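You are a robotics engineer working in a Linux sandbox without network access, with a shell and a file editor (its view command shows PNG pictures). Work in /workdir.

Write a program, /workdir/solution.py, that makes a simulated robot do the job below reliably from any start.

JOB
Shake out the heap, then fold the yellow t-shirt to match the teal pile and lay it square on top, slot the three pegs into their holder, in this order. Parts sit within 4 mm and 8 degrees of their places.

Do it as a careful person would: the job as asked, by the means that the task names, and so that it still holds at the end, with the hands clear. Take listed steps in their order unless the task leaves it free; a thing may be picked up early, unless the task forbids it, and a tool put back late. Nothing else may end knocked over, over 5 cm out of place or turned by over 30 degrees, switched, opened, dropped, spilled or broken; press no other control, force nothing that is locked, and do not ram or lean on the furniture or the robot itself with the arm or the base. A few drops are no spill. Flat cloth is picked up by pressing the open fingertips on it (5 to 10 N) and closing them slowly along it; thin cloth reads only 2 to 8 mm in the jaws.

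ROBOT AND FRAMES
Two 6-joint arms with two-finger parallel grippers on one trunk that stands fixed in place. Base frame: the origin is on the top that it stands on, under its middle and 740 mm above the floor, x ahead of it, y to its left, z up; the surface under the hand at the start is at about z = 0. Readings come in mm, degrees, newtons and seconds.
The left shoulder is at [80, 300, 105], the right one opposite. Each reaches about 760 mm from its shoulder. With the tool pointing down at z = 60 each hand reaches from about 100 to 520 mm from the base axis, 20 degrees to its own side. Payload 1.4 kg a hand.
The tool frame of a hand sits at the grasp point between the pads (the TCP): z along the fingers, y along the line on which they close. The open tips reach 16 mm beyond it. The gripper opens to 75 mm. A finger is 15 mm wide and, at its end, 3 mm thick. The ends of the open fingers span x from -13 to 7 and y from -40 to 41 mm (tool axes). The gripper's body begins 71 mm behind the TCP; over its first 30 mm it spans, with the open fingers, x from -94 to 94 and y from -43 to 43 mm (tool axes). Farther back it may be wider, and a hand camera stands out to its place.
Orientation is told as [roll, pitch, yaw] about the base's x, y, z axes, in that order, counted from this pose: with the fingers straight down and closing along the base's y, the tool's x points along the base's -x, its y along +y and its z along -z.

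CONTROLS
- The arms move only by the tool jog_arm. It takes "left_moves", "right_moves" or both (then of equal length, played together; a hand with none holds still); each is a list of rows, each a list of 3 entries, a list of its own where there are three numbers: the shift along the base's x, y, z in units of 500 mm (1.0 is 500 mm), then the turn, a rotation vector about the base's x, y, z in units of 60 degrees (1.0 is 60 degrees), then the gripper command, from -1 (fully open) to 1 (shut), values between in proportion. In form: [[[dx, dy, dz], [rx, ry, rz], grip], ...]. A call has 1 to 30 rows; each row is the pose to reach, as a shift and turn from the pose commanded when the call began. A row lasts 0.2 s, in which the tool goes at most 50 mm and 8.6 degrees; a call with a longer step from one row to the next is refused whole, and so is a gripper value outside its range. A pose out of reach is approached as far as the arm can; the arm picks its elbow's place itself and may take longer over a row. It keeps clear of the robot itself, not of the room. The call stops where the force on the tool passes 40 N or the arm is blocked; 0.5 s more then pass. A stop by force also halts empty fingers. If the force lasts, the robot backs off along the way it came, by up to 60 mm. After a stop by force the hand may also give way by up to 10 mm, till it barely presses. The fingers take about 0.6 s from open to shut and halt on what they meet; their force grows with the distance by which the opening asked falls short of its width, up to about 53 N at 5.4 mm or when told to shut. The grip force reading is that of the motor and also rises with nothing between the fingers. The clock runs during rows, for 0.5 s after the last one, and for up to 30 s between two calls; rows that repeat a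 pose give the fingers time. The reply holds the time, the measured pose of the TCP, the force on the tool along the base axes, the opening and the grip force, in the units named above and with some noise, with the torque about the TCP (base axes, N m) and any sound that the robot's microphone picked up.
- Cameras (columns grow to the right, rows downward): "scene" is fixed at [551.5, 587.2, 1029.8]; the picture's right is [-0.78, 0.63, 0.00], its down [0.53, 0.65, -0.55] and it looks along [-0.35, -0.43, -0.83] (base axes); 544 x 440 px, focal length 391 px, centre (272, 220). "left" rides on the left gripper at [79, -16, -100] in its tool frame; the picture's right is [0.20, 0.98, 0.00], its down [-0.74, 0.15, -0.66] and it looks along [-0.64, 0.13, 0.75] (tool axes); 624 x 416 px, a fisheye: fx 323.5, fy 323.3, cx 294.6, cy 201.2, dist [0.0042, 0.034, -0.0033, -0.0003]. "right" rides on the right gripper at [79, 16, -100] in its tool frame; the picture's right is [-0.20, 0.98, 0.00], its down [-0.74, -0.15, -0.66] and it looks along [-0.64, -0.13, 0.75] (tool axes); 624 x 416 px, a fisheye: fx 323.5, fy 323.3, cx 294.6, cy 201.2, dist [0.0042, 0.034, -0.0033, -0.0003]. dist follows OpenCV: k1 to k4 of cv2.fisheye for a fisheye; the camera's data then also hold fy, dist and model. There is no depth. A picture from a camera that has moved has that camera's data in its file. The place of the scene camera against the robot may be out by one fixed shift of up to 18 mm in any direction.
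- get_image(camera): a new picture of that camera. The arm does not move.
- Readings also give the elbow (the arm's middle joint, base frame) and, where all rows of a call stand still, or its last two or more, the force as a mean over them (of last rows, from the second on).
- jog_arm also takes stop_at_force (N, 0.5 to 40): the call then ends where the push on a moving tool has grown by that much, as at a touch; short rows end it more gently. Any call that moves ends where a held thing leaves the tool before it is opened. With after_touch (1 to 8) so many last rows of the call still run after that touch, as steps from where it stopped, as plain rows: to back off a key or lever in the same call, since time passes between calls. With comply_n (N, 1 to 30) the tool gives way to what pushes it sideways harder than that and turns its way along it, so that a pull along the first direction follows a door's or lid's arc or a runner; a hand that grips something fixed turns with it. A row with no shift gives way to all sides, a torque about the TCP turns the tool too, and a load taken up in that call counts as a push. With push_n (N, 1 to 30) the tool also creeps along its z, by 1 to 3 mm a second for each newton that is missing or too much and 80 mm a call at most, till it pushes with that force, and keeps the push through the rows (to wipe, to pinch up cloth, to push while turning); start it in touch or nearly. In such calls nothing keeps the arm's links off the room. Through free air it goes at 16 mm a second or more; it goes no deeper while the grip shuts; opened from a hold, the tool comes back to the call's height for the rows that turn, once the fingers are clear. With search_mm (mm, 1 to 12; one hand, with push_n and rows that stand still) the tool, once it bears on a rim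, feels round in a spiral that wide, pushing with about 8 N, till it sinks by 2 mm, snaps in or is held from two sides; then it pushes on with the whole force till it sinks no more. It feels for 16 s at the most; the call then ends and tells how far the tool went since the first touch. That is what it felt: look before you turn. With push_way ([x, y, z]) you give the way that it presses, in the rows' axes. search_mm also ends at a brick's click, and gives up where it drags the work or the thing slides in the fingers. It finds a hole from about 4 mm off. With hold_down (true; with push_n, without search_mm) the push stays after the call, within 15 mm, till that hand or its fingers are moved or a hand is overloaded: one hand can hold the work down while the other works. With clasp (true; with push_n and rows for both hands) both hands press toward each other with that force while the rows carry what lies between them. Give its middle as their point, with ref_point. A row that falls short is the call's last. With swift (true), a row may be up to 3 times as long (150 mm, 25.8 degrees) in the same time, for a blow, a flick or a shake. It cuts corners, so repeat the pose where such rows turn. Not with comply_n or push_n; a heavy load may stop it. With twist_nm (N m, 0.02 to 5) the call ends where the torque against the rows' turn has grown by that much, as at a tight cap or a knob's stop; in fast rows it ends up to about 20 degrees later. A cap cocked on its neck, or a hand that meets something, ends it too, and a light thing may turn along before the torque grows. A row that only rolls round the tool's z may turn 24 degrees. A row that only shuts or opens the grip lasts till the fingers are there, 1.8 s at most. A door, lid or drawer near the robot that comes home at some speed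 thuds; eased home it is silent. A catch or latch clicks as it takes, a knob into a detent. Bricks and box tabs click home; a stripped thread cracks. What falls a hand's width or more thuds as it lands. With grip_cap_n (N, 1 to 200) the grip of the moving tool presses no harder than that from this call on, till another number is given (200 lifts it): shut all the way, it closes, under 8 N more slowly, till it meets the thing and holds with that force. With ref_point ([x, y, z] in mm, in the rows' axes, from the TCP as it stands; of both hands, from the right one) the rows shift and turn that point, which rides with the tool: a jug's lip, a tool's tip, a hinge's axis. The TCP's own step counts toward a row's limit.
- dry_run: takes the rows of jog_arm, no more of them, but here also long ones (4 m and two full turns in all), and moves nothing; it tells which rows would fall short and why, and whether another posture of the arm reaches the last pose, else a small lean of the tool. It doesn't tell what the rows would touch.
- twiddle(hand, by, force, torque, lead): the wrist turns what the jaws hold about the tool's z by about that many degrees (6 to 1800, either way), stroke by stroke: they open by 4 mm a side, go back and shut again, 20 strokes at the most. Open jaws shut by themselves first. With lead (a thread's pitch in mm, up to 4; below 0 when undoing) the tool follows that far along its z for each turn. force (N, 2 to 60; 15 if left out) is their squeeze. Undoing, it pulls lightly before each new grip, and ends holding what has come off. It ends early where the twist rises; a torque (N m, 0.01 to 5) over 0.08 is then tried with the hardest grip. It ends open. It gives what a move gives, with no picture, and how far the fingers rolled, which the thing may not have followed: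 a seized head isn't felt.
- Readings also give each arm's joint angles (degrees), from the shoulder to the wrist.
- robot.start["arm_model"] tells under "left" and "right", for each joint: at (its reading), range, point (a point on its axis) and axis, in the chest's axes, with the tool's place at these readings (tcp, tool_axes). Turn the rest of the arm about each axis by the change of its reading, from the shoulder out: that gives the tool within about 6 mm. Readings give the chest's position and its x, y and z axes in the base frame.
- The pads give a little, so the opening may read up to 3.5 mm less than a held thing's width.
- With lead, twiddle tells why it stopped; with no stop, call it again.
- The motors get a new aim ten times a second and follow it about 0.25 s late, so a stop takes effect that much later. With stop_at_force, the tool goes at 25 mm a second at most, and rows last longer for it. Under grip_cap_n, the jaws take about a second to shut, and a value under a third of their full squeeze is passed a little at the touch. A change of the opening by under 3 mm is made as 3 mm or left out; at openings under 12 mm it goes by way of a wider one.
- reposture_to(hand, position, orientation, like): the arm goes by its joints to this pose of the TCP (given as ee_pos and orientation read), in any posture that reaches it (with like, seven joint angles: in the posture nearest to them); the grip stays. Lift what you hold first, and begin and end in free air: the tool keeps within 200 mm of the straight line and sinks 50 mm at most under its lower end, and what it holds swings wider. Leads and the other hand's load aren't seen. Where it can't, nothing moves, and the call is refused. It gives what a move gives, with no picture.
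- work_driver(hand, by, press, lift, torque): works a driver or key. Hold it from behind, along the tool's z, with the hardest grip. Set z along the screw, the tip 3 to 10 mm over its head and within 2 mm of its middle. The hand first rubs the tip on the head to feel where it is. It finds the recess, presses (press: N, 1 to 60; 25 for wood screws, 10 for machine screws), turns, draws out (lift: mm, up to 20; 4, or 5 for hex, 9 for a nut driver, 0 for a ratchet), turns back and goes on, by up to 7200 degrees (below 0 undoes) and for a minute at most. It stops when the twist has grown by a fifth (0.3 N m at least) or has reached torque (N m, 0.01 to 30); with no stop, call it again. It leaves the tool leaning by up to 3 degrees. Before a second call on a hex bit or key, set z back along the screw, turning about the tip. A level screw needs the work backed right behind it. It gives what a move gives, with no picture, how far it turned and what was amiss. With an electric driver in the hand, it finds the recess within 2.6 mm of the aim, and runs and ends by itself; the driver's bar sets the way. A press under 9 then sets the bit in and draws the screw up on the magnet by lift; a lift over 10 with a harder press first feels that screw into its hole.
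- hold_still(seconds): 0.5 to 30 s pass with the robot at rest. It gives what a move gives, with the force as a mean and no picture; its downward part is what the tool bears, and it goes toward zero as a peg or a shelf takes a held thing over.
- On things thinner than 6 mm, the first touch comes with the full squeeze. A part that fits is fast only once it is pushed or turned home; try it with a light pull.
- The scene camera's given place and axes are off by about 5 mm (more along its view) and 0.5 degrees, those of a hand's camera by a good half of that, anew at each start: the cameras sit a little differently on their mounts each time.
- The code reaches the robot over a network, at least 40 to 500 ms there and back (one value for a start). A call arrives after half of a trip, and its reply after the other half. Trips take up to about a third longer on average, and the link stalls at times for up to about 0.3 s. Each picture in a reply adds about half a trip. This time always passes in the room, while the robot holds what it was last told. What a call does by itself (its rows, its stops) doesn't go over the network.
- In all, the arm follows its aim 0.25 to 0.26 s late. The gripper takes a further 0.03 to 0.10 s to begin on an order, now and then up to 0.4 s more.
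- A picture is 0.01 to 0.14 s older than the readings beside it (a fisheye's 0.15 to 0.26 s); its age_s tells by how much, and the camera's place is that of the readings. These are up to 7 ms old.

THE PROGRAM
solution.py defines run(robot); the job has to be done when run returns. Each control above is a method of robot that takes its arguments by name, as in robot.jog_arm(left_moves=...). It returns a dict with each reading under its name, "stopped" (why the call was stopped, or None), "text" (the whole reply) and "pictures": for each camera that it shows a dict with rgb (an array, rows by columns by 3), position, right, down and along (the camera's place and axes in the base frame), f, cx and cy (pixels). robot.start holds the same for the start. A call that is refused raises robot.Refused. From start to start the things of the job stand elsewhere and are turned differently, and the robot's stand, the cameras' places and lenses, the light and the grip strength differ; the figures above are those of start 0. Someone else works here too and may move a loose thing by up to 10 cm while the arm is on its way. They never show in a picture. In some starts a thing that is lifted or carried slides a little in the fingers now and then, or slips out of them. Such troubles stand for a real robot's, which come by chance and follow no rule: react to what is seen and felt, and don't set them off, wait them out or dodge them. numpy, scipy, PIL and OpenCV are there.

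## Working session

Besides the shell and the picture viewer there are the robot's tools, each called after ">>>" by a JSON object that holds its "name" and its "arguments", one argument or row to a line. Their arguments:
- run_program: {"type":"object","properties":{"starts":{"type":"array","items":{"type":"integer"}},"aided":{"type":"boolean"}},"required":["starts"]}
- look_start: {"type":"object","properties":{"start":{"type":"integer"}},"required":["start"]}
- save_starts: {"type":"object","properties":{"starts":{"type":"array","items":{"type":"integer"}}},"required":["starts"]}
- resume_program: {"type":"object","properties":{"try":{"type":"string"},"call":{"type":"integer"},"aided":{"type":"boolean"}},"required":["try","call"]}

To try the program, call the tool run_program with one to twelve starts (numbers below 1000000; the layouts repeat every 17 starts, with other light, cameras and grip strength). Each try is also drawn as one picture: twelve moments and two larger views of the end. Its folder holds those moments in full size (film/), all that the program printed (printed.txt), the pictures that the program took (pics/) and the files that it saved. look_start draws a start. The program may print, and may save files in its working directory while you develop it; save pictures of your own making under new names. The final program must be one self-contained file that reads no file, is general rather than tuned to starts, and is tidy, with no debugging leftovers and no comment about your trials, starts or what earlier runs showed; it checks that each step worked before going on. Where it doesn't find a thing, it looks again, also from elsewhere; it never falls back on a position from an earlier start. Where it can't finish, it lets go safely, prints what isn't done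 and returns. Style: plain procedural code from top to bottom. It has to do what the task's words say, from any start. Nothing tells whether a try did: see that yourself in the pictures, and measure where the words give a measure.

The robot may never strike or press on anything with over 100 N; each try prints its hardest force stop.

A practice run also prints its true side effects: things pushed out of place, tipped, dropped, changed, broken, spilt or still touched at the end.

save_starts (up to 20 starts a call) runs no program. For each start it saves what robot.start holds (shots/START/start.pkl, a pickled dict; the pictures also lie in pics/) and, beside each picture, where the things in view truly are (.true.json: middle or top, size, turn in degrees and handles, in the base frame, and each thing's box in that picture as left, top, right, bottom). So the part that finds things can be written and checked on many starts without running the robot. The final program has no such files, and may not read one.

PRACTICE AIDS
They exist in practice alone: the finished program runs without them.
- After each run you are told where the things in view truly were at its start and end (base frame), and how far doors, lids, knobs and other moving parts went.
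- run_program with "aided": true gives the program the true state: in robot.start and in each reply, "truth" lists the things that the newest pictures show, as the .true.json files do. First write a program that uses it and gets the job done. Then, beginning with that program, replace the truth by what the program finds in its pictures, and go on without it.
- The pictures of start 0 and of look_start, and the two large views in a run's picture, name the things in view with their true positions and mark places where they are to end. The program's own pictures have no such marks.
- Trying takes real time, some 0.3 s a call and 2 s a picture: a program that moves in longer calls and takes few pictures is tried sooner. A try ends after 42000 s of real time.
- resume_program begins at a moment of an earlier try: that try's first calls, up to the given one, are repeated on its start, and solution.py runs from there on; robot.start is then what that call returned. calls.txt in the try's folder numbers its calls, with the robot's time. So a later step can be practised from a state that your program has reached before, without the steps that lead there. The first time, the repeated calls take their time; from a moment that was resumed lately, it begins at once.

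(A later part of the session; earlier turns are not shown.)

```bash
cd /workdir; python3 -c "
from PIL import Image
im=Image.new('RGB',(1600,1000))
a=Image.open('shots/6/pics/000_scene.png').crop((80,220,280,420)).resize((800,800),Image.LANCZOS)
b=Image.open('shots/6/pics/000_scene.png').crop((350,190,450,290)).resize((400,400),Image.LANCZOS)
im.paste(a,(0,0)); im.paste(b,(800,0))
im.paste(Image.open('shots/6/pics/000_right.png'),(800,400))
im.crop((0,0,1424,816)).save('/tmp/a.png')
"
python3 -c "
import json
for i in range(17):
    for t in json.load(open(f'shots/{i}/pics/000_scene.true.json'))['things']:
        if 'yellow' in t['name']: print(i,{k:v for k,v in t.items() if k not in('box','name')})
"; cat shots/0/pics/000_right.true.json | tr -d ' \n' | head -c 1500
```

```text
0 {'centre': [357.0, 336.0, 33.0], 'corners': [[283.0, 435.0, 5.0], [257.0, 385.0, 1.0], [385.0, 224.0, 6.0], [451.0, 318.0, 18.0]], 'top_z': 115.0, 'own_corners': [[292.0, 333.0, 2.0], [347.0, 331.0, 1.0], [385.0, 238.0, 1.0], [300.0, 414.0, 6.0]], 'lies_open': 0.2, 'neck': [439.0, 330.0, 2.0]}
1 {'centre': [347.0, 174.0, 33.0], 'corners': [[319.0, 286.0, 6.0], [253.0, 192.0, 18.0], [421.0, 75.0, 5.0], [447.0, 125.0, 1.0]], 'top_z': 115.0, 'own_corners': [[412.0, 177.0, 2.0], [357.0, 179.0, 1.0], [319.0, 272.0, 1.0], [404.0, 96.0, 6.0]], 'lies_open': 0.2, 'neck': [265.0, 180.0, 2.0]}
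2 {'centre': [357.0, 186.0, 33.0], 'corners': [[283.0, 285.0, 5.0], [257.0, 235.0, 1.0], [385.0, 74.0, 6.0], [451.0, 168.0, 18.0]], 'top_z': 115.0, 'own_corners': [[292.0, 183.0, 2.0], [347.0, 181.0, 1.0], [385.0, 88.0, 1.0], [300.0, 264.0, 6.0]], 'lies_open': 0.2, 'neck': [439.0, 180.0, 2.0]}
3 {'centre': [357.0, 186.0, 33.0], 'corners': [[283.0, 285.0, 5.0], [257.0, 235.0, 1.0], [385.0, 74.0, 6.0], [451.0, 168.0, 18.0]], 'top_z': 115.0, 'own_corners': [[292.0, 183.0, 2.0], [347.0, 181.0, 1.0], [385.0, 88.0, 1.0], [300.0, 264.0, 6.0]], 'lies_open': 0.2, 'neck': [439.0, 180.0, 2.0]}
4 {'centre': [347.0, 174.0, 33.0], 'corners': [[319.0, 286.0, 6.0], [253.0, 192.0, 18.0], [421.0, 75.0, 5.0], [447.0, 125.0, 1.0]], 'top_z': 115.0, 'own_corners': [[412.0, 177.0, 2.0], [357.0, 179.0, 1.0], [319.0, 272.0, 1.0], [404.0, 96.0, 6.0]], 'lies_open': 0.2, 'neck': [265.0, 180.0, 2.0]}
5 {'centre': [357.0, 186.0, 33.0], 'corners': [[283.0, 285.0, 5.0], [257.0, 235.0, 1.0], [385.0, 74.0, 6.0], [451.0, 168.0, 18.0]], 'top_z': 115.0, 'own_corners': [[292.0, 183.0, 2.0], [347.0, 181.0, 1.0], [385.0, 88.0, 1.0], [300.0, 264.0, 6.0]], 'lies_open': 0.2, 'neck': [439.0, 180.0, 2.0]}
6 {'centre': [357.0, 186.0, 33.0], 'corners': [[283.0, 285.0, 5.0], [257.0, 235.0, 1.0], [385.0, 74.0, 6.0], [451.0, 168.0, 18.0]], 'top_z': 115.0, 'own_corners': [[292.0, 183.0, 2.0], [347.0, 181.0, 1.0], [385.0, 88.0, 1.0], [300.0, 264.0, 6.0]], 'lies_open': 0.2, 'neck': [439.0, 180.0, 2.0]}
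7 {'centre': [357.0, 186.0, 33.0], 'corners': [[283.0, 285.0, 5.0], [257.0, 235.0, 1.0], [385.0, 74.0, 6.0], [451.0, 168.0, 18.0]], 'top_z': 115.0, 'own_corners': [[292.0, 183.0, 2.0], [347.0, 181.0, 1.0], [385.0, 88.0, 1.0], [300.0, 264.0, 6.0]], 'lies_open': 0.2, 'neck': [439.0, 180.0, 2.0]}
8 {'centre': [347.0, 174.0, 33.0], 'corners': [[319.0, 286.0, 6.0], [253.0, 192.0, 18.0], [421.0, 75.0, 5.0], [447.0, 125.0, 1.0]], 'top_z': 115.0, 'own_corners': [[412.0, 177.0, 2.0], [357.0, 179.0, 1.0], [319.0, 272.0, 1.0], [404.0, 96.0, 6.0]], 'lies_open': 0.2, 'neck': [265.0, 180.0, 2.0]}
9 {'centre': [357.0, 186.0, 33.0], 'corners': [[283.0, 285.0, 5.0], [257.0, 235.0, 1.0], [385.0, 74.0, 6.0], [451.0, 168.0, 18.0]], 'top_z': 115.0, 'own_corners': [[292.0, 183.0, 2.0], [347.0, 181.0, 1.0], [385.0, 88.0, 1.0], [300.0, 264.0, 6.0]], 'lies_open': 0.2, 'neck': [439.0, 180.0, 2.0]}
10 {'centre': [357.0, 186.0, 33.0], 'corners': [[283.0, 285.0, 5.0], [257.0, 235.0, 1.0], [385.0, 74.0, 6.0], [451.0, 168.0, 18.0]], 'top_z': 115.0, 'own_corners': [[292.0, 183.0, 2.0], [347.0, 181.0, 1.0], [385.0, 88.0, 1.0], [300.0, 264.0, 6.0]], 'lies_open': 0.2, 'neck': [439.0, 180.0, 2.0]}
11 {'centre': [357.0, 186.0, 33.0], 'corners': [[283.0, 285.0, 5.0], [257.0, 235.0, 1.0], [385.0, 74.0, 6.0], [451.0, 168.0, 18.0]], 'top_z': 115.0, 'own_corners': [[292.0, 183.0, 2.0], [347.0, 181.0, 1.0], [385.0, 88.0, 1.0], [300.0, 264.0, 6.0]], 'lies_open': 0.2, 'neck': [439.0, 180.0, 2.0]}
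12 {'centre': [347.0, 324.0, 33.0], 'corners': [[319.0, 436.0, 6.0], [253.0, 342.0, 18.0], [421.0, 225.0, 5.0], [447.0, 275.0, 1.0]], 'top_z': 115.0, 'own_corners': [[412.0, 327.0, 2.0], [357.0, 329.0, 1.0], [319.0, 422.0, 1.0], [404.0, 246.0, 6.0]], 'lies_open': 0.2, 'neck': [265.0, 330.0, 2.0]}
13 {'centre': [347.0, 174.0, 33.0], 'corners': [[319.0, 286.0, 6.0], [253.0, 192.0, 18.0], [421.0, 75.0, 5.0], [447.0, 125.0, 1.0]], 'top_z': 115.0, 'own_corners': [[412.0, 177.0, 2.0], [357.0, 179.0, 1.0], [319.0, 272.0, 1.0], [404.0, 96.0, 6.0]], 'lies_open': 0.2, 'neck': [265.0, 180.0, 2.0]}
14 {'centre': [358.0, 336.0, 32.0], 'corners': [[283.0, 435.0, 5.0], [257.0, 385.0, 1.0], [385.0, 224.0, 6.0], [451.0, 318.0, 18.0]], 'top_z': 109.0, 'own_corners': [[292.0, 333.0, 2.0], [347.0, 331.0, 1.0], [385.0, 238.0, 1.0], [300.0, 414.0, 6.0]], 'lies_open': 0.2, 'neck': [439.0, 330.0, 2.0]}
15 {'centre': [347.0, 174.0, 33.0], 'corners': [[319.0, 286.0, 6.0], [253.0, 192.0, 18.0], [421.0, 75.0, 5.0], [447.0, 125.0, 1.0]], 'top_z': 115.0, 'own_corners': [[412.0, 177.0, 2.0], [357.0, 179.0, 1.0], [319.0, 272.0, 1.0], [404.0, 96.0, 6.0]], 'lies_open': 0.2, 'neck': [265.0, 180.0, 2.0]}
16 {'centre': [347.0, 174.0, 33.0], 'corners': [[319.0, 286.0, 6.0], [253.0, 192.0, 18.0], [421.0, 75.0, 5.0], [447.0, 125.0, 1.0]], 'top_z': 115.0, 'own_corners': [[412.0, 177.0, 2.0], [357.0, 179.0, 1.0], [319.0, 272.0, 1.0], [404.0, 96.0, 6.0]], 'lies_open': 0.2, 'neck': [265.0, 180.0, 2.0]}
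{"time_s":0.0,"things":[{"name":"yellowt-shirt","centre":[357.0,336.0,33.0],"corners":[[283.0,435.0,5.0],[257.0,385.0,1.0],[385.0,224.0,6.0],[451.0,318.0,18.0]],"top_z":115.0,"own_corners":[[292.0,333.0,2.0],[347.0,331.0,1.0],[385.0,238.0,1.0],[300.0,414.0,6.0]],"lies_open":0.2,"neck":[439.0,330.0,2.0]},{"name":"pegholder","centre":[497.0,-245.0,8.0],"size":[100.0,96.0,16.0],"yaw":90.0,"tilt":0,"foot_top_z":[0.0,16.0],"box":[309,111,433,229]},{"name":"redpeg","centre":[495.0,-444.0,17.0],"size":[13.0,76.0,17.0],"yaw":80.0,"tilt":0,"foot_top_z":[8.0,25.0],"box":[148,182,175,226]},{"name":"redpeg","centre":[503.0,-398.0,17.0],"size":[13.0,76.0,17.0],"yaw":80.0,"tilt":0,"foot_top_z":[8.0,25.0],"box":[218,204,227,246]},{"name":"redpeg","centre":[511.0,-351.0,17.0],"size":[13.0,76.0,17.0],"yaw":80.0,"tilt":0,"foot_top_z":[8.0,25.0],"box":[249,175,273,246]},{"name":"foldedtealt-shirt","centre":[282.0,-361.0,39.0],"size":[189.0,229.0,21.0],"yaw":92.0,"tilt":0,"foot_top_z":[29.0,50.0],"box":[-89,-185,326,160]},{"name":"foldedtealt-shirt","centre":[283.0,-365.0,18.0],"size":[189.0,229.0,21.0],"yaw":90.0,"tilt":0,"foot_top_z":[6.0,30.0],"box":[241,77,304,100]},{"name":"laundryboard","centre":[285.0,-364.0,4.0],"size":[220.0,270.0,8.0],"yaw":91.0,"tilt":0,"foot_top_z":[0.0,8.0],"box":[-90,-184,358,174]},{"name":"clothespegboard","centre":[503.0,-398.0,4.0],"size":[150.0,100.0,8.0],"yaw":80.0,"tilt":0,"foot_top_z":[0.0,8.0],"box":[130,158,295,246]},{"name":"checkednapkin","centre":[223.0
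```

View /tmp/a.png

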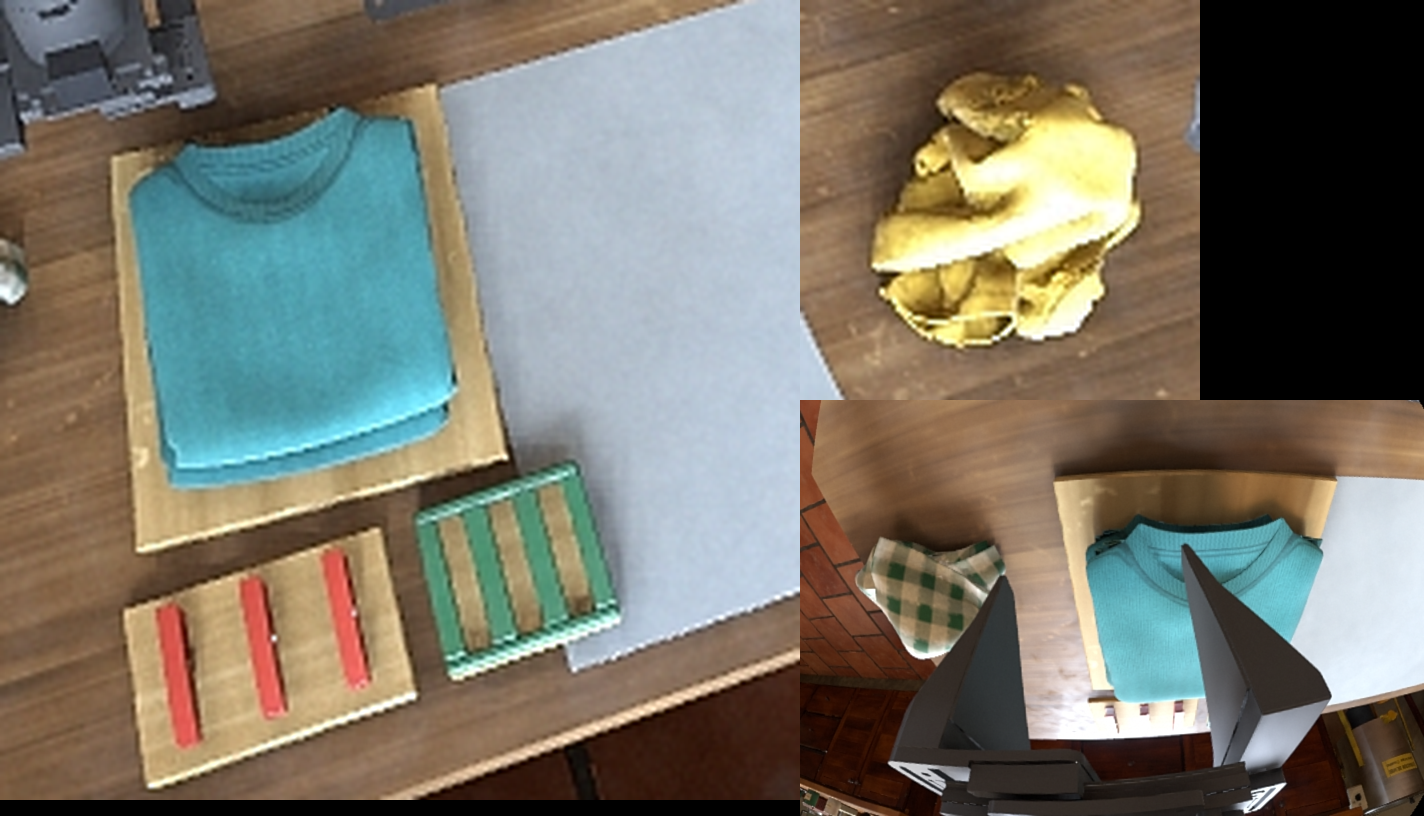

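```bash
mkdir -p /workdir/dev; cd /workdir/dev; cat > kin.py <<'EOF'
import pickle, numpy as np
from scipy.spatial.transform import Rotation as Rot
from scipy.optimize import least_squares
S=pickle.load(open('/workdir/shots/0/start.pkl','rb'))
AM=S['arm_model']; CH=np.array([0,0,105.])
R0=np.diag([-1.,1,-1])
IDX=[0,1,3,4,5,6]
def fk(h,q,links=False):
    m=AM[h]; R=np.eye(3); t=np.zeros(3); pts=[]
    for k,i in enumerate(IDX):
        a=np.array(m['axis'][i]); a=a/np.linalg.norm(a); p=np.array(m['point'][i])
        pts.append(R@p+t+CH)
        r=Rot.from_rotvec(a*np.radians(q[k]-m['at'][i])).as_matrix()
        t=R@(p-r@p)+t; R=R@r
    P=R@np.array(m['tcp'])+t+CH; RR=R@np.array(m['tool_axes']).T
    return (P,RR,pts) if links else (P,RR)
def ik(h,p,R,q0=None):
    m=AM[h]; lo=np.array([m['range'][i][0] for i in IDX]); hi=np.array([m['range'][i][1] for i in IDX])
    def f(q):
        P,RR=fk(h,q); return np.r_[P-p,200*Rot.from_matrix(RR@R.T).as_rotvec()]
    if q0 is None: q0=np.array([m['at'][i] for i in IDX])
    r=least_squares(f,np.clip(q0,lo+.1,hi-.1),bounds=(lo,hi),max_nfev=60)
    return r.x,np.linalg.norm(r.fun)
def ori(roll,pitch,yaw): return Rot.from_euler('xyz',[roll,pitch,yaw],degrees=True).as_matrix()@R0
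if __name__=='__main__':
    for pitch in (0,-20,-45,-70,-90):
        print('pitch',pitch,' rows z, cols radius from arm base')
        for z in range(800,-1,-50):
            print('%4d'%z,''.join('#' if ik('left',np.array([60+r,300,z]),ori(0,pitch,0))[1]<2 else '.' for r in range(50,801,25)))
        print('     50  150 250 350 450 550 650 750')
EOF
time python3 kin.py > ws.txt; python3 - <<'EOF'
L=open('/workdir/dev/ws.txt').read().split('pitch')[1:]
B=[l.split('\n') for l in L]
for i in range(len(B[0])-1): print(' | '.join(b[i][:36].ljust(36) for b in B))
EOF
```

```text
 0  rows z, cols radius from arm bas |  -20  rows z, cols radius from arm b |  -45  rows z, cols radius from arm b |  -70  rows z, cols radius from arm b |  -90  rows z, cols radius from arm b
 800 ............................... |  800 ............................... |  800 ............................... |  800 ............................... |  800 ...............................
 750 ............................... |  750 ............................... |  750 ............................... |  750 ............................... |  750 ...............................
 700 ............................... |  700 ............................... |  700 ............................... |  700 ............................... |  700 ...............................
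 650 ............................... |  650 ............................... |  650 ............................... |  650 ............................... |  650 ...............................
 600 ............................... |  600 ............................... |  600 ............................... |  600 ............................... |  600 ...............................
 550 ............................... |  550 ............................... |  550 ............................... |  550 ............................... |  550 ..##############...............
 500 ............................... |  500 ............................... |  500 ............................... |  500 ............................... |  500 ####################...........
 450 ............................... |  450 ............................... |  450 ............................... |  450 ...##############.............. |  450 #######################........
 400 ............................... |  400 ............................... |  400 ............................... |  400 .###################........... |  400 #########################......
 350 ............................... |  350 ............................... |  350 .....##########................ |  350 ######################......... |  350 ##########################.....
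 300 ............................... |  300 ............................... |  300 ...###############............. |  300 ########################....... |  300 ..#########################....
 250 ............................... |  250 ......#######.................. |  250 .###################........... |  250 ##########################..... |  250 .....#######################...
 200 ............................... |  200 ...#############............... |  200 ######################......... |  200 ...########################.... |  200 .......######################..
 150 ..###########.................. |  150 .#################............. |  150 #######################........ |  150 .....######################.... |  150 ........#####################..
 100 ###############................ |  100 ###################............ |  100 .#######################....... |  100 ......######################... |  100 ............##################.
  50 #################.............. |   50 ####################........... |   50 ...######################...... |   50 ..........##################... |   50 ................##############.
   0 ##################............. |    0 #####################.......... |    0 ....#####################...... |    0 ...........#################... |    0 ...................##########..
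     50  150 250 350 450 550 650 750 |      50  150 250 350 450 550 650 750 |      50  150 250 350 450 550 650 750 |      50  150 250 350 450 550 650 750 |      50  150 250 350 450 550 650 750
real	0m42.137s
user	0m42.187s
sys	0m0.068s
```

```bash
cd /workdir/dev; cat > lib0.py <<'EOF'
import time, pickle
import numpy as np
import cv2
from scipy.spatial.transform import Rotation as Rot
R0=np.diag([-1.,1,-1])
ST={}
def ori(roll,pitch,yaw): return Rot.from_euler('xyz',[roll,pitch,yaw],degrees=True).as_matrix()@R0
def pose(h):
    r=ST['r']; return np.array(r[h+'_ee_pos'],float), ori(*r[h+'_orientation'])
def init(robot):
    ST['robot']=robot; ST['r']=robot.start; ST['g']={'left':-1,'right':-1}; ST['n']=0
def note(r,tag=''):
    ST['r']=r
    print(tag,'t',r['time_s'],'stop',r['stopped'],'wall %.0f'%(time.time()%100000))
    for h in('left','right'):
        if h+'_ee_pos' in r: print('   ',h,r[h+'_ee_pos'],r[h+'_orientation'],'F',r[h+'_wrist_force'],'w',r[h+'_grip_width'],r[h+'_grip_force'])
    return r
def move(tag='',speed=40,turn=7,hold=0,n=None,**kw):
    T={h:kw.pop(h) for h in('left','right') if h in kw}
    D={}; m=1
    for h,(p,R,g) in T.items():
        p0,Rc=pose(h)
        d=np.zeros(3) if p is None else np.array(p,float)-p0
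        w=np.zeros(3) if R is None else Rot.from_matrix(R@Rc.T).as_rotvec(degrees=True)
        D[h]=(d,w,ST['g'][h] if g is None else g)
        m=max(m,int(np.ceil(np.linalg.norm(d)/speed)),int(np.ceil(np.linalg.norm(w)/turn)))
    m=min(n or m,30-hold)
    a={}
    for h,(d,w,g) in D.items():
        a[h+'_moves']=[[list(d*min(k,m)/m/500),list(w*min(k,m)/m/60),float(g)] for k in range(1,m+1+hold)]
        ST['g'][h]=g
    return note(ST['robot'].jog_arm(**a,**kw),tag)
def look(*cams):
    out={}
    for c in cams:
        r=ST['robot'].get_image(camera=c); out[c]=r['pictures'][c]
    for t in r.get('truth',[]) if not isinstance(r.get('truth'),dict) else r['truth'].get('things',[]):
        if 'yellow' in t['name']: print('  TRUTH',t)
    return out
EOF
cat > e1.py <<'EOF'
def run(robot):
    init(robot)
    print(robot.start.keys()); print(type(robot.start['truth']))
    sh=[t for t in robot.start['truth'] if 'yellow' in t['name']][0]
    c=np.array(sh['centre'])
    r=move('up',left=((c[0],c[1],150),ori(0,0,0),-1))
    print(r['text']); print(r.keys(), r['pictures'].keys())
    r=move('down',left=((c[0],c[1],60),None,-1))
    look('scene','left')
    r=move('close',left=(None,None,1),hold=3)
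    r=move('lift',left=((c[0],c[1]-50,300),ori(0,-45,-20),1))
    look('scene','left')
    r=move('lift',left=((350,100,560),ori(0,-90,-35),1))
    look('scene','left')
    r=move('r',right=((300,-350,250),ori(0,-30,60),-1))
    r=look('scene','right')
    print(robot.get_image(camera='scene')['text'])
    print(robot.dry_run(left_moves=[[[0,0,0.6],[0,0,0],1]])['text'])
    r=move('lower',left=((350,0,150),ori(0,-10,-35),1))
    r=move('open',left=(None,None,-1),hold=3)
    r=move('away',left=((350,300,200),ori(0,-20,0),-1))
    look('scene')
EOF
cat lib0.py e1.py > ../solution.py
```

```text
(no output)
```

>>> {"name": "run_program", "arguments": {
  "starts": [3],
  "aided": true
}}

```text
start 3: the program ran to its end; ended at 21 s after 20 calls; force stops 0; side effects: none; picture: runs/002_start3/film.png
truly, at the start (base frame, mm): yellow t-shirt middle [357.0, 186.0, 33.0], its own corners (two of the hem, then the upper outer ends) [[292.0, 183.0, 2.0], [347.0, 181.0, 1.0], [385.0, 88.0, 1.0], [300.0, 264.0, 6.0]], the middle of its top edge [439.0, 180.0, 2.0], 20% lying open; peg holder middle [493.0, -392.0, 8.0], turned 84.0 degrees; red peg middle [497.0, -587.0, 17.0], turned 90.0 degrees; red peg middle [497.0, -540.0, 17.0], turned 90.0 degrees; red peg middle [497.0, -493.0, 17.0], turned 90.0 degrees; folded teal t-shirt middle [282.0, -498.0, 39.0], turned 91.0 degrees; folded teal t-shirt middle [284.0, -501.0, 18.0], turned 89.0 degrees; laundry board middle [285.0, -501.0, 4.0], turned 90.0 degrees; checked napkin middle [223.0, -722.0, 25.0], its own corners [[254.0, -725.0, 1.0], [195.0, -649.0, 5.0], [148.0, -725.0, 39.0], [313.0, -754.0, 2.0]], 20% lying open; clothes peg board middle [497.0, -540.0, 4.0], turned 90.0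 degrees; goods board middle [282.0, 325.0, -236.0], turned 90.0 degrees; seeder beak board middle [257.0, -625.0, -232.0], turned 90.0 degrees; cup board middle [337.0, 130.0, -225.0], turned 90.0 degrees; seeder cover board middle [257.0, -365.0, -230.0], turned 90.0 degrees
truly, at the end (base frame, mm): yellow t-shirt middle [361.0, 0.0, 29.0], its own corners (two of the hem, then the upper outer ends) [[288.0, -11.0, 2.0], [345.0, 10.0, 15.0], [407.0, -41.0, 1.0], [274.0, 44.0, 5.0]], the middle of its top edge [411.0, 27.0, 2.0], 20% lying open; peg holder middle [493.0, -392.0, 8.0], turned 84.0 degrees; red peg middle [497.0, -587.0, 17.0], turned 90.0 degrees; red peg middle [497.0, -540.0, 17.0], turned 90.0 degrees; red peg middle [497.0, -493.0, 17.0], turned 90.0 degrees; folded teal t-shirt middle [282.0, -498.0, 39.0], turned 91.0 degrees; folded teal t-shirt middle [284.0, -501.0, 18.0], turned 89.0 degrees; laundry board middle [285.0, -501.0, 4.0], turned 90.0 degrees; checked napkin middle [223.0, -722.0, 25.0], its own corners [[254.0, -725.0, 1.0], [195.0, -649.0, 5.0], [148.0, -725.0, 39.0], [313.0, -754.0, 2.0]], 20% lying open; clothes peg board middle [497.0, -540.0, 4.0], turned 90.0 degrees; seeder cover board middle [257.0, -365.0, -230.0], turned 90.0 degrees; goods board middle [282.0, 325.0, -236.0], turned 90.0 degrees; seeder beak board middle [257.0, -625.0, -232.0], turned 90.0 degrees
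me': 'yellow t-shirt', 'centre': [368.0, 135.0, 213.0], 'corners': [[331.0, 208.0, 59.0], [261.0, 135.0, 115.0], [375.0, 46.0, 250.0], [475.0, 110.0, 193.0]], 'top_z': 350.0, 'own_corners': [[337.0, 93.0, 140.0], [367.0, 127.0, 193.0], [464.0, 107.0, 183.0], [284.0, 177.0, 42.0]], 'lies_open': 0.14, 'neck': [453.0, 128.0, 118.0]}
lift t 10.6 stop None wall 14531
    left [349.9, 102.7, 559.0] [59.4, -89.4, -93.9] F [-1.5, 0.1, -4.3] w 7.8 31.4
    right [157.4, -538.2, 130.9] [-0.1, 0.5, -0.2] F [0.9, -0.5, 1.0] w 75.0 0.0
  TRUTH {'name': 'yellow t-shirt', 'centre': [375.0, 89.0, 482.0], 'corners': [[349.0, 142.0, 302.0], [287.0, 92.0, 354.0], [394.0, 8.0, 438.0], [477.0, 82.0, 360.0]], 'top_z': 617.0, 'own_corners': [[344.0, 43.0, 408.0], [389.0, 64.0, 476.0], [456.0, 50.0, 487.0], [326.0, 124.0, 283.0]], 'lies_open': 0.12, 'neck': [429.0, 48.0, 395.0]}
r t 12.7 stop None wall 14586
    left [349.9, 102.8, 560.0] [75.3, -89.4, -109.8] F [-1.2, 0.7, -4.2] w 7.8 31.6
    right [215.0, -463.0, 175.1] [3.6, -11.4, 22.5] F [-0.2, 0.0, -0.5] w 75.0 0.0
  TRUTH {'name': 'yellow t-shirt', 'centre': [374.0, 88.0, 483.0], 'corners': [[326.0, 131.0, 293.0], [286.0, 83.0, 360.0], [395.0, 8.0, 438.0], [478.0, 84.0, 360.0]], 'top_z': 618.0, 'own_corners': [[344.0, 42.0, 409.0], [389.0, 64.0, 476.0], [456.0, 51.0, 487.0], [324.0, 118.0, 283.0]], 'lies_open': 0.12, 'neck': [431.0, 49.0, 396.0]}
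taken
left hand would fall short: row 1 (row 1: the arm can't take that pose from this posture; short by 292.0 mm and 0.0 degrees; no clear posture reaches the last pose from here)
lower t 16.6 stop None wall 14663
    left [355.4, -1.0, 152.9] [-0.1, -11.2, -34.9] F [-3.7, 5.1, -3.5] w 7.8 30.5
    right [215.0, -463.1, 175.3] [3.5, -11.5, 22.5] F [0.4, -0.1, -0.6] w 75.0 0.1
open t 18.5 stop None wall 14690
    left [355.4, -1.0, 152.5] [-0.2, -11.1, -35.0] F [-3.9, 3.4, -2.5] w 74.8 0.1
    right [215.0, -463.1, 175.4] [3.5, -11.5, 22.5] F [0.2, -0.3, 0.5] w 75.0 0.1
away t 20.8 stop None wall 14701
    left [346.4, 300.0, 200.8] [0.0, -19.4, -0.2] F [1.9, -0.3, 0.1] w 74.8 0.0
    right [215.1, -463.1, 175.4] [3.5, -11.5, 22.6] F [0.8, 0.2, -0.6] w 75.0 0.1
  TRUTH {'name': 'yellow t-shirt', 'centre': [361.0, 0.0, 29.0], 'corners': [[317.0, 122.0, 2.0], [249.0, 37.0, 8.0], [357.0, -102.0, 2.0], [459.0, -31.0, 41.0]], 'top_z': 86.0, 'own_corners': [[288.0, -11.0, 2.0], [345.0, 10.0, 15.0], [407.0, -41.0, 1.0], [274.0, 44.0, 5.0]], 'lies_open': 0.2, 'neck': [411.0, 27.0, 2.0]}
```

```bash
cd /workdir; ls runs runs/002_start3 runs/002_start3/pics; cat runs/002_start3/calls.txt; cut -c1-260 runs/002_start3/printed.txt | head -60
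```

```text
runs:
002_start3

runs/002_start3:
calls.txt
film
film.png
pics
printed.txt
solution.py

runs/002_start3/pics:
000_left.json
000_left.png
000_right.json
000_right.png
000_scene.json
000_scene.png
003_scene.json
003_scene.png
004_left.json
004_left.png
008_scene.json
008_scene.png
009_left.json
009_left.png
011_scene.json
011_scene.png
012_left.json
012_left.png
014_scene.json
014_scene.png
015_right.json
015_right.png
016_scene.json
016_scene.png
022_scene.json
022_scene.png
1 1.4 s jog_arm
2 2.7 s jog_arm
3 2.8 s get_image
4 3.1 s get_image
5 6.0 s jog_arm
6 8.1 s jog_arm
7 8.2 s get_image
8 8.4 s get_image
9 10.6 s jog_arm
10 10.8 s get_image
11 11.0 s get_image
12 12.7 s jog_arm
13 12.9 s get_image
14 13.1 s get_image
15 13.3 s get_image
16 13.5 s dry_run
17 16.6 s jog_arm
18 18.5 s jog_arm
19 20.8 s jog_arm
20 21.0 s get_image
dict_keys(['stopped', 'text', 'time_s', 'left_ee_pos', 'left_orientation', 'left_wrist_force', 'left_wrist_torque', 'left_grip_width', 'left_grip_force', 'left_joint angles', 'left_elbow', 'right_ee_pos', 'right_orientation', 'right_wrist_force', 'right_wrist_
<class 'list'>
up t 1.4 stop None wall 14200
    left [357.1, 185.1, 149.4] [-0.3, 0.3, 0.0] F [-1.1, -0.3, -1.7] w 75.0 0.0
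    right [157.4, -538.2, 130.9] [-0.1, 0.5, -0.2] F [0.6, -0.2, -0.3] w 75.0 0.1
time_s: 1.4
left_ee_pos: [357.1, 185.1, 149.4]
left_orientation: [-0.3, 0.3, 0.0]
left_wrist_force: [-1.1, -0.3, -1.7]
left_wrist_torque: [-0.05, -0.03, -0.05]
left_grip_width: 75.0
left_grip_force: 0.0
left_joint angles: [18.5, 20.2, 0.0, 75.3, 84.7, 89.6, 18.5]
left_elbow: [164.9, 265.0, 353.1]
right_ee_pos: [157.4, -538.2, 130.9]
right_orientation: [-0.1, 0.5, -0.2]
right_wrist_force: [0.6, -0.2, -0.3]
right_wrist_torque: [-0.04, -0.03, 0.0]
right_grip_width: 75.0
right_grip_force: 0.1
right_joint angles: [-59.0, 1.2, 0.0, 102.1, 76.8, 90.5, -58.8]
right_elbow: [73.1, -322.0, 369.1]
left joints allow a turn about the tool's z of: [140.0, -100.0]
chest position: [0.0, -0.1, 105.0]
chest axes: [[1.0, 0.0, 0.0], [0.0, 1.0, 0.0], [0.0, 0.0, 1.0]]
dict_keys(['stopped', 'text', 'time_s', 'left_ee_pos', 'left_orientation', 'left_wrist_force', 'left_wrist_torque', 'left_grip_width', 'left_grip_force', 'left_joint angles', 'left_elbow', 'right_ee_pos', 'right_orientation', 'right_wrist_force', 'right_wrist_
down t 2.7 stop None wall 14222
    left [356.5, 187.1, 61.8] [-0.4, 0.1, 0.2] F [-0.8, -0.5, 1.3] w 75.0 0.1
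    right [157.4, -538.2, 130.9] [-0.1, 0.5, -0.2] F [-0.4, 0.4, 1.1] w 75.0 0.1
  TRUTH {'name': 'yellow t-shirt', 'centre': [357.0, 188.0, 27.0], 'corners': [[283.0, 285.0, 5.0], [257.0, 235.0, 1.0], [386.0, 75.0, 6.0], [451.0, 155.0, 2.0]], 'top_z': 89.0, 'own_corners': [[291.0, 183.0, 2.0], [347.0, 181.0, 1.0], [386.0, 88.0, 1.0], [299
close t 6.0 stop None wall 14368
    left [357.2, 187.8, 60.7] [-0.3, -0.1, 0.2] F [-2.6, 1.4, -0.9] w 8.0 32.7
    right [157.4, -538.2, 130.9] [-0.1, 0.5, -0.2] F [-0.6, -0.2, 0.2] w 75.0 0.1
lift t 8.1 stop None wall 14450
    left [355.0, 134.4, 296.4] [-0.3, -44.4, -19.2] F [-0.5, 1.2, -3.8] w 8.0 31.6
    right [157.4, -538.2, 130.9] [-0.1, 0.5, -0.2] F [-0.6, 0.5, -0.3] w 75.0 0.1
  TRUTH {'name': 'yellow t-shirt', 'centre': [368.0, 135.0, 213.0], 'corners': [[331.0, 208.0, 59.0], [261.0, 135.0, 115.0], [375.0, 46.0, 250.0], [475.0, 110.0, 193.0]], 'top_z': 350.0, 'own_corners': [[337.0, 93.0, 140.0], [367.0, 127.0, 193.0], [464.0, 107.
lift t 10.6 stop None wall 14531
    left [349.9, 102.7, 559.0] [59.4, -89.4, -93.9] F [-1.5, 0.1, -4.3] w 7.8 31.4
    right [157.4, -538.2, 130.9] [-0.1, 0.5, -0.2] F [0.9, -0.5, 1.0] w 75.0 0.0
  TRUTH {'name': 'yellow t-shirt', 'centre': [375.0, 89.0, 482.0], 'corners': [[349.0, 142.0, 302.0], [287.0, 92.0, 354.0], [394.0, 8.0, 438.0], [477.0, 82.0, 360.0]], 'top_z': 617.0, 'own_corners': [[344.0, 43.0, 408.0], [389.0, 64.0, 476.0], [456.0, 50.0, 48
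r t 12.7 stop None wall 14586
    left [349.9, 102.8, 560.0] [75.3, -89.4, -109.8] F [-1.2, 0.7, -4.2] w 7.8 31.6
    right [215.0, -463.0, 175.1] [3.6, -11.4, 22.5] F [-0.2, 0.0, -0.5] w 75.0 0.0
  TRUTH {'name': 'yellow t-shirt', 'centre': [374.0, 88.0, 483.0], 'corners': [[326.0, 131.0, 293.0], [286.0, 83.0, 360.0], [395.0, 8.0, 438.0], [478.0, 84.0, 360.0]], 'top_z': 618.0, 'own_corners': [[344.0, 42.0, 409.0], [389.0, 64.0, 476.0], [456.0, 51.0, 48
taken
left hand would fall short: row 1 (row 1: the arm can't take that pose from this posture; short by 292.0 mm and 0.0 degrees; no clear posture reaches the last pose from here)
lower t 16.6 stop None wall 14663
    left [355.4, -1.0, 152.9] [-0.1, -11.2, -34.9] F [-3.7, 5.1, -3.5] w 7.8 30.5
    right [215.0, -463.1, 175.3] [3.5, -11.5, 22.5] F [0.4, -0.1, -0.6] w 75.0 0.1
open t 18.5 stop None wall 14690
    left [355.4, -1.0, 152.5] [-0.2, -11.1, -35.0] F [-3.9, 3.4, -2.5] w 74.8 0.1
    right [215.0, -463.1, 175.4] [3.5, -11.5, 22.5] F [0.2, -0.3, 0.5] w 75.0 0.1
away t 20.8 stop None wall 14701
    left [346.4, 300.0, 200.8] [0.0, -19.4, -0.2] F [1.9, -0.3, 0.1] w 74.8 0.0
    right [215.1, -463.1, 175.4] [3.5, -11.5, 22.6] F [0.8, 0.2, -0.6] w 75.0 0.1
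  TRUTH {'name': 'yellow t-shirt', 'centre': [361.0, 0.0, 29.0], 'corners': [[317.0, 122.0, 2.0], [249.0, 37.0, 8.0], [357.0, -102.0, 2.0], [459.0, -31.0, 41.0]], 'top_z': 86.0, 'own_corners': [[288.0, -11.0, 2.0], [345.0, 10.0, 15.0], [407.0, -41.0, 1.0], [27
```

View /workdir/runs/002_start3/film.png

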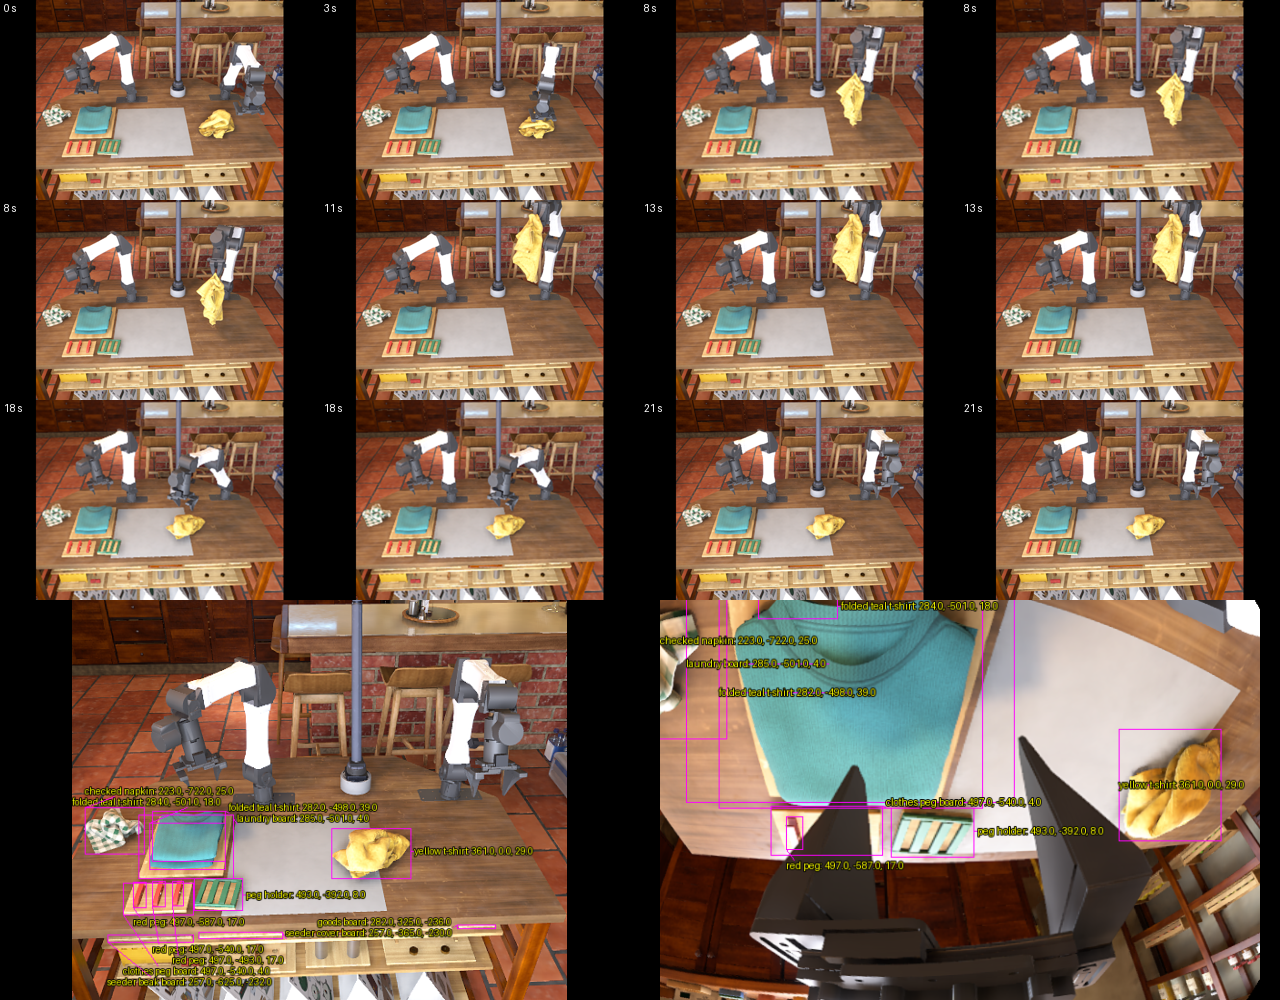

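```bash
which gcc g++ cc clang tcc rustc go as ld node java; python3 - <<'EOF'
import importlib.metadata as m
print(sorted(d.metadata['Name']+' '+d.version for d in m.distributions()))
EOF
cd /workdir; head -1 runs/002_start3/printed.txt | cut -c250-800; python3 -c "
from PIL import Image
im=Image.new('RGB',(1248,832))
im.paste(Image.open('runs/002_start3/pics/000_left.png'),(0,0))
im.paste(Image.open('runs/002_start3/pics/004_left.png'),(624,0))
im.paste(Image.open('runs/002_start3/pics/012_left.png'),(0,416))
im.paste(Image.open('shots/4/pics/000_left.png'),(624,416))
im.save('/tmp/a.png')
"
```

```text
['PyOpenGL 3.1.10', 'absl-py 2.2.2', 'etils 1.12.0', 'fsspec 2024.12.0', 'glfw 2.10.0', 'importlib_resources 6.4.4', 'mujoco 3.10.0', 'numpy 2.3.5', 'opencv-python-headless 4.12.0.88', 'pillow 12.3.0', 'scipy 1.16.1', 'typing_extensions 4.15.0', 'zipp 3.21.0']
ight_wrist_torque', 'right_grip_width', 'right_grip_force', 'right_joint angles', 'right_elbow', 'chest position', 'chest axes', 'truth', 'pictures', 'arm_model'])which: no gcc in (/usr/local/sbin:/usr/local/bin:/usr/sbin:/usr/bin:/sbin:/bin)
which: no g++ in (/usr/local/sbin:/usr/local/bin:/usr/sbin:/usr/bin:/sbin:/bin)
which: no cc in (/usr/local/sbin:/usr/local/bin:/usr/sbin:/usr/bin:/sbin:/bin)
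which: no clang in (/usr/local/sbin:/usr/local/bin:/usr/sbin:/usr/bin:/sbin:/bin)
which: no tcc in (/usr/local/sbin:/usr/local/bin:/usr/sbin:/usr/bin:/sbin:/bin)
which: no rustc in (/usr/local/sbin:/usr/local/bin:/usr/sbin:/usr/bin:/sbin:/bin)
which: no go in (/usr/local/sbin:/usr/local/bin:/usr/sbin:/usr/bin:/sbin:/bin)
which: no as in (/usr/local/sbin:/usr/local/bin:/usr/sbin:/usr/bin:/sbin:/bin)
which: no ld in (/usr/local/sbin:/usr/local/bin:/usr/sbin:/usr/bin:/sbin:/bin)
which: no node in (/usr/local/sbin:/usr/local/bin:/usr/sbin:/usr/bin:/sbin:/bin)
which: no java in (/usr/local/sbin:/usr/local/bin:/usr/sbin:/usr/bin:/sbin:/bin)
```

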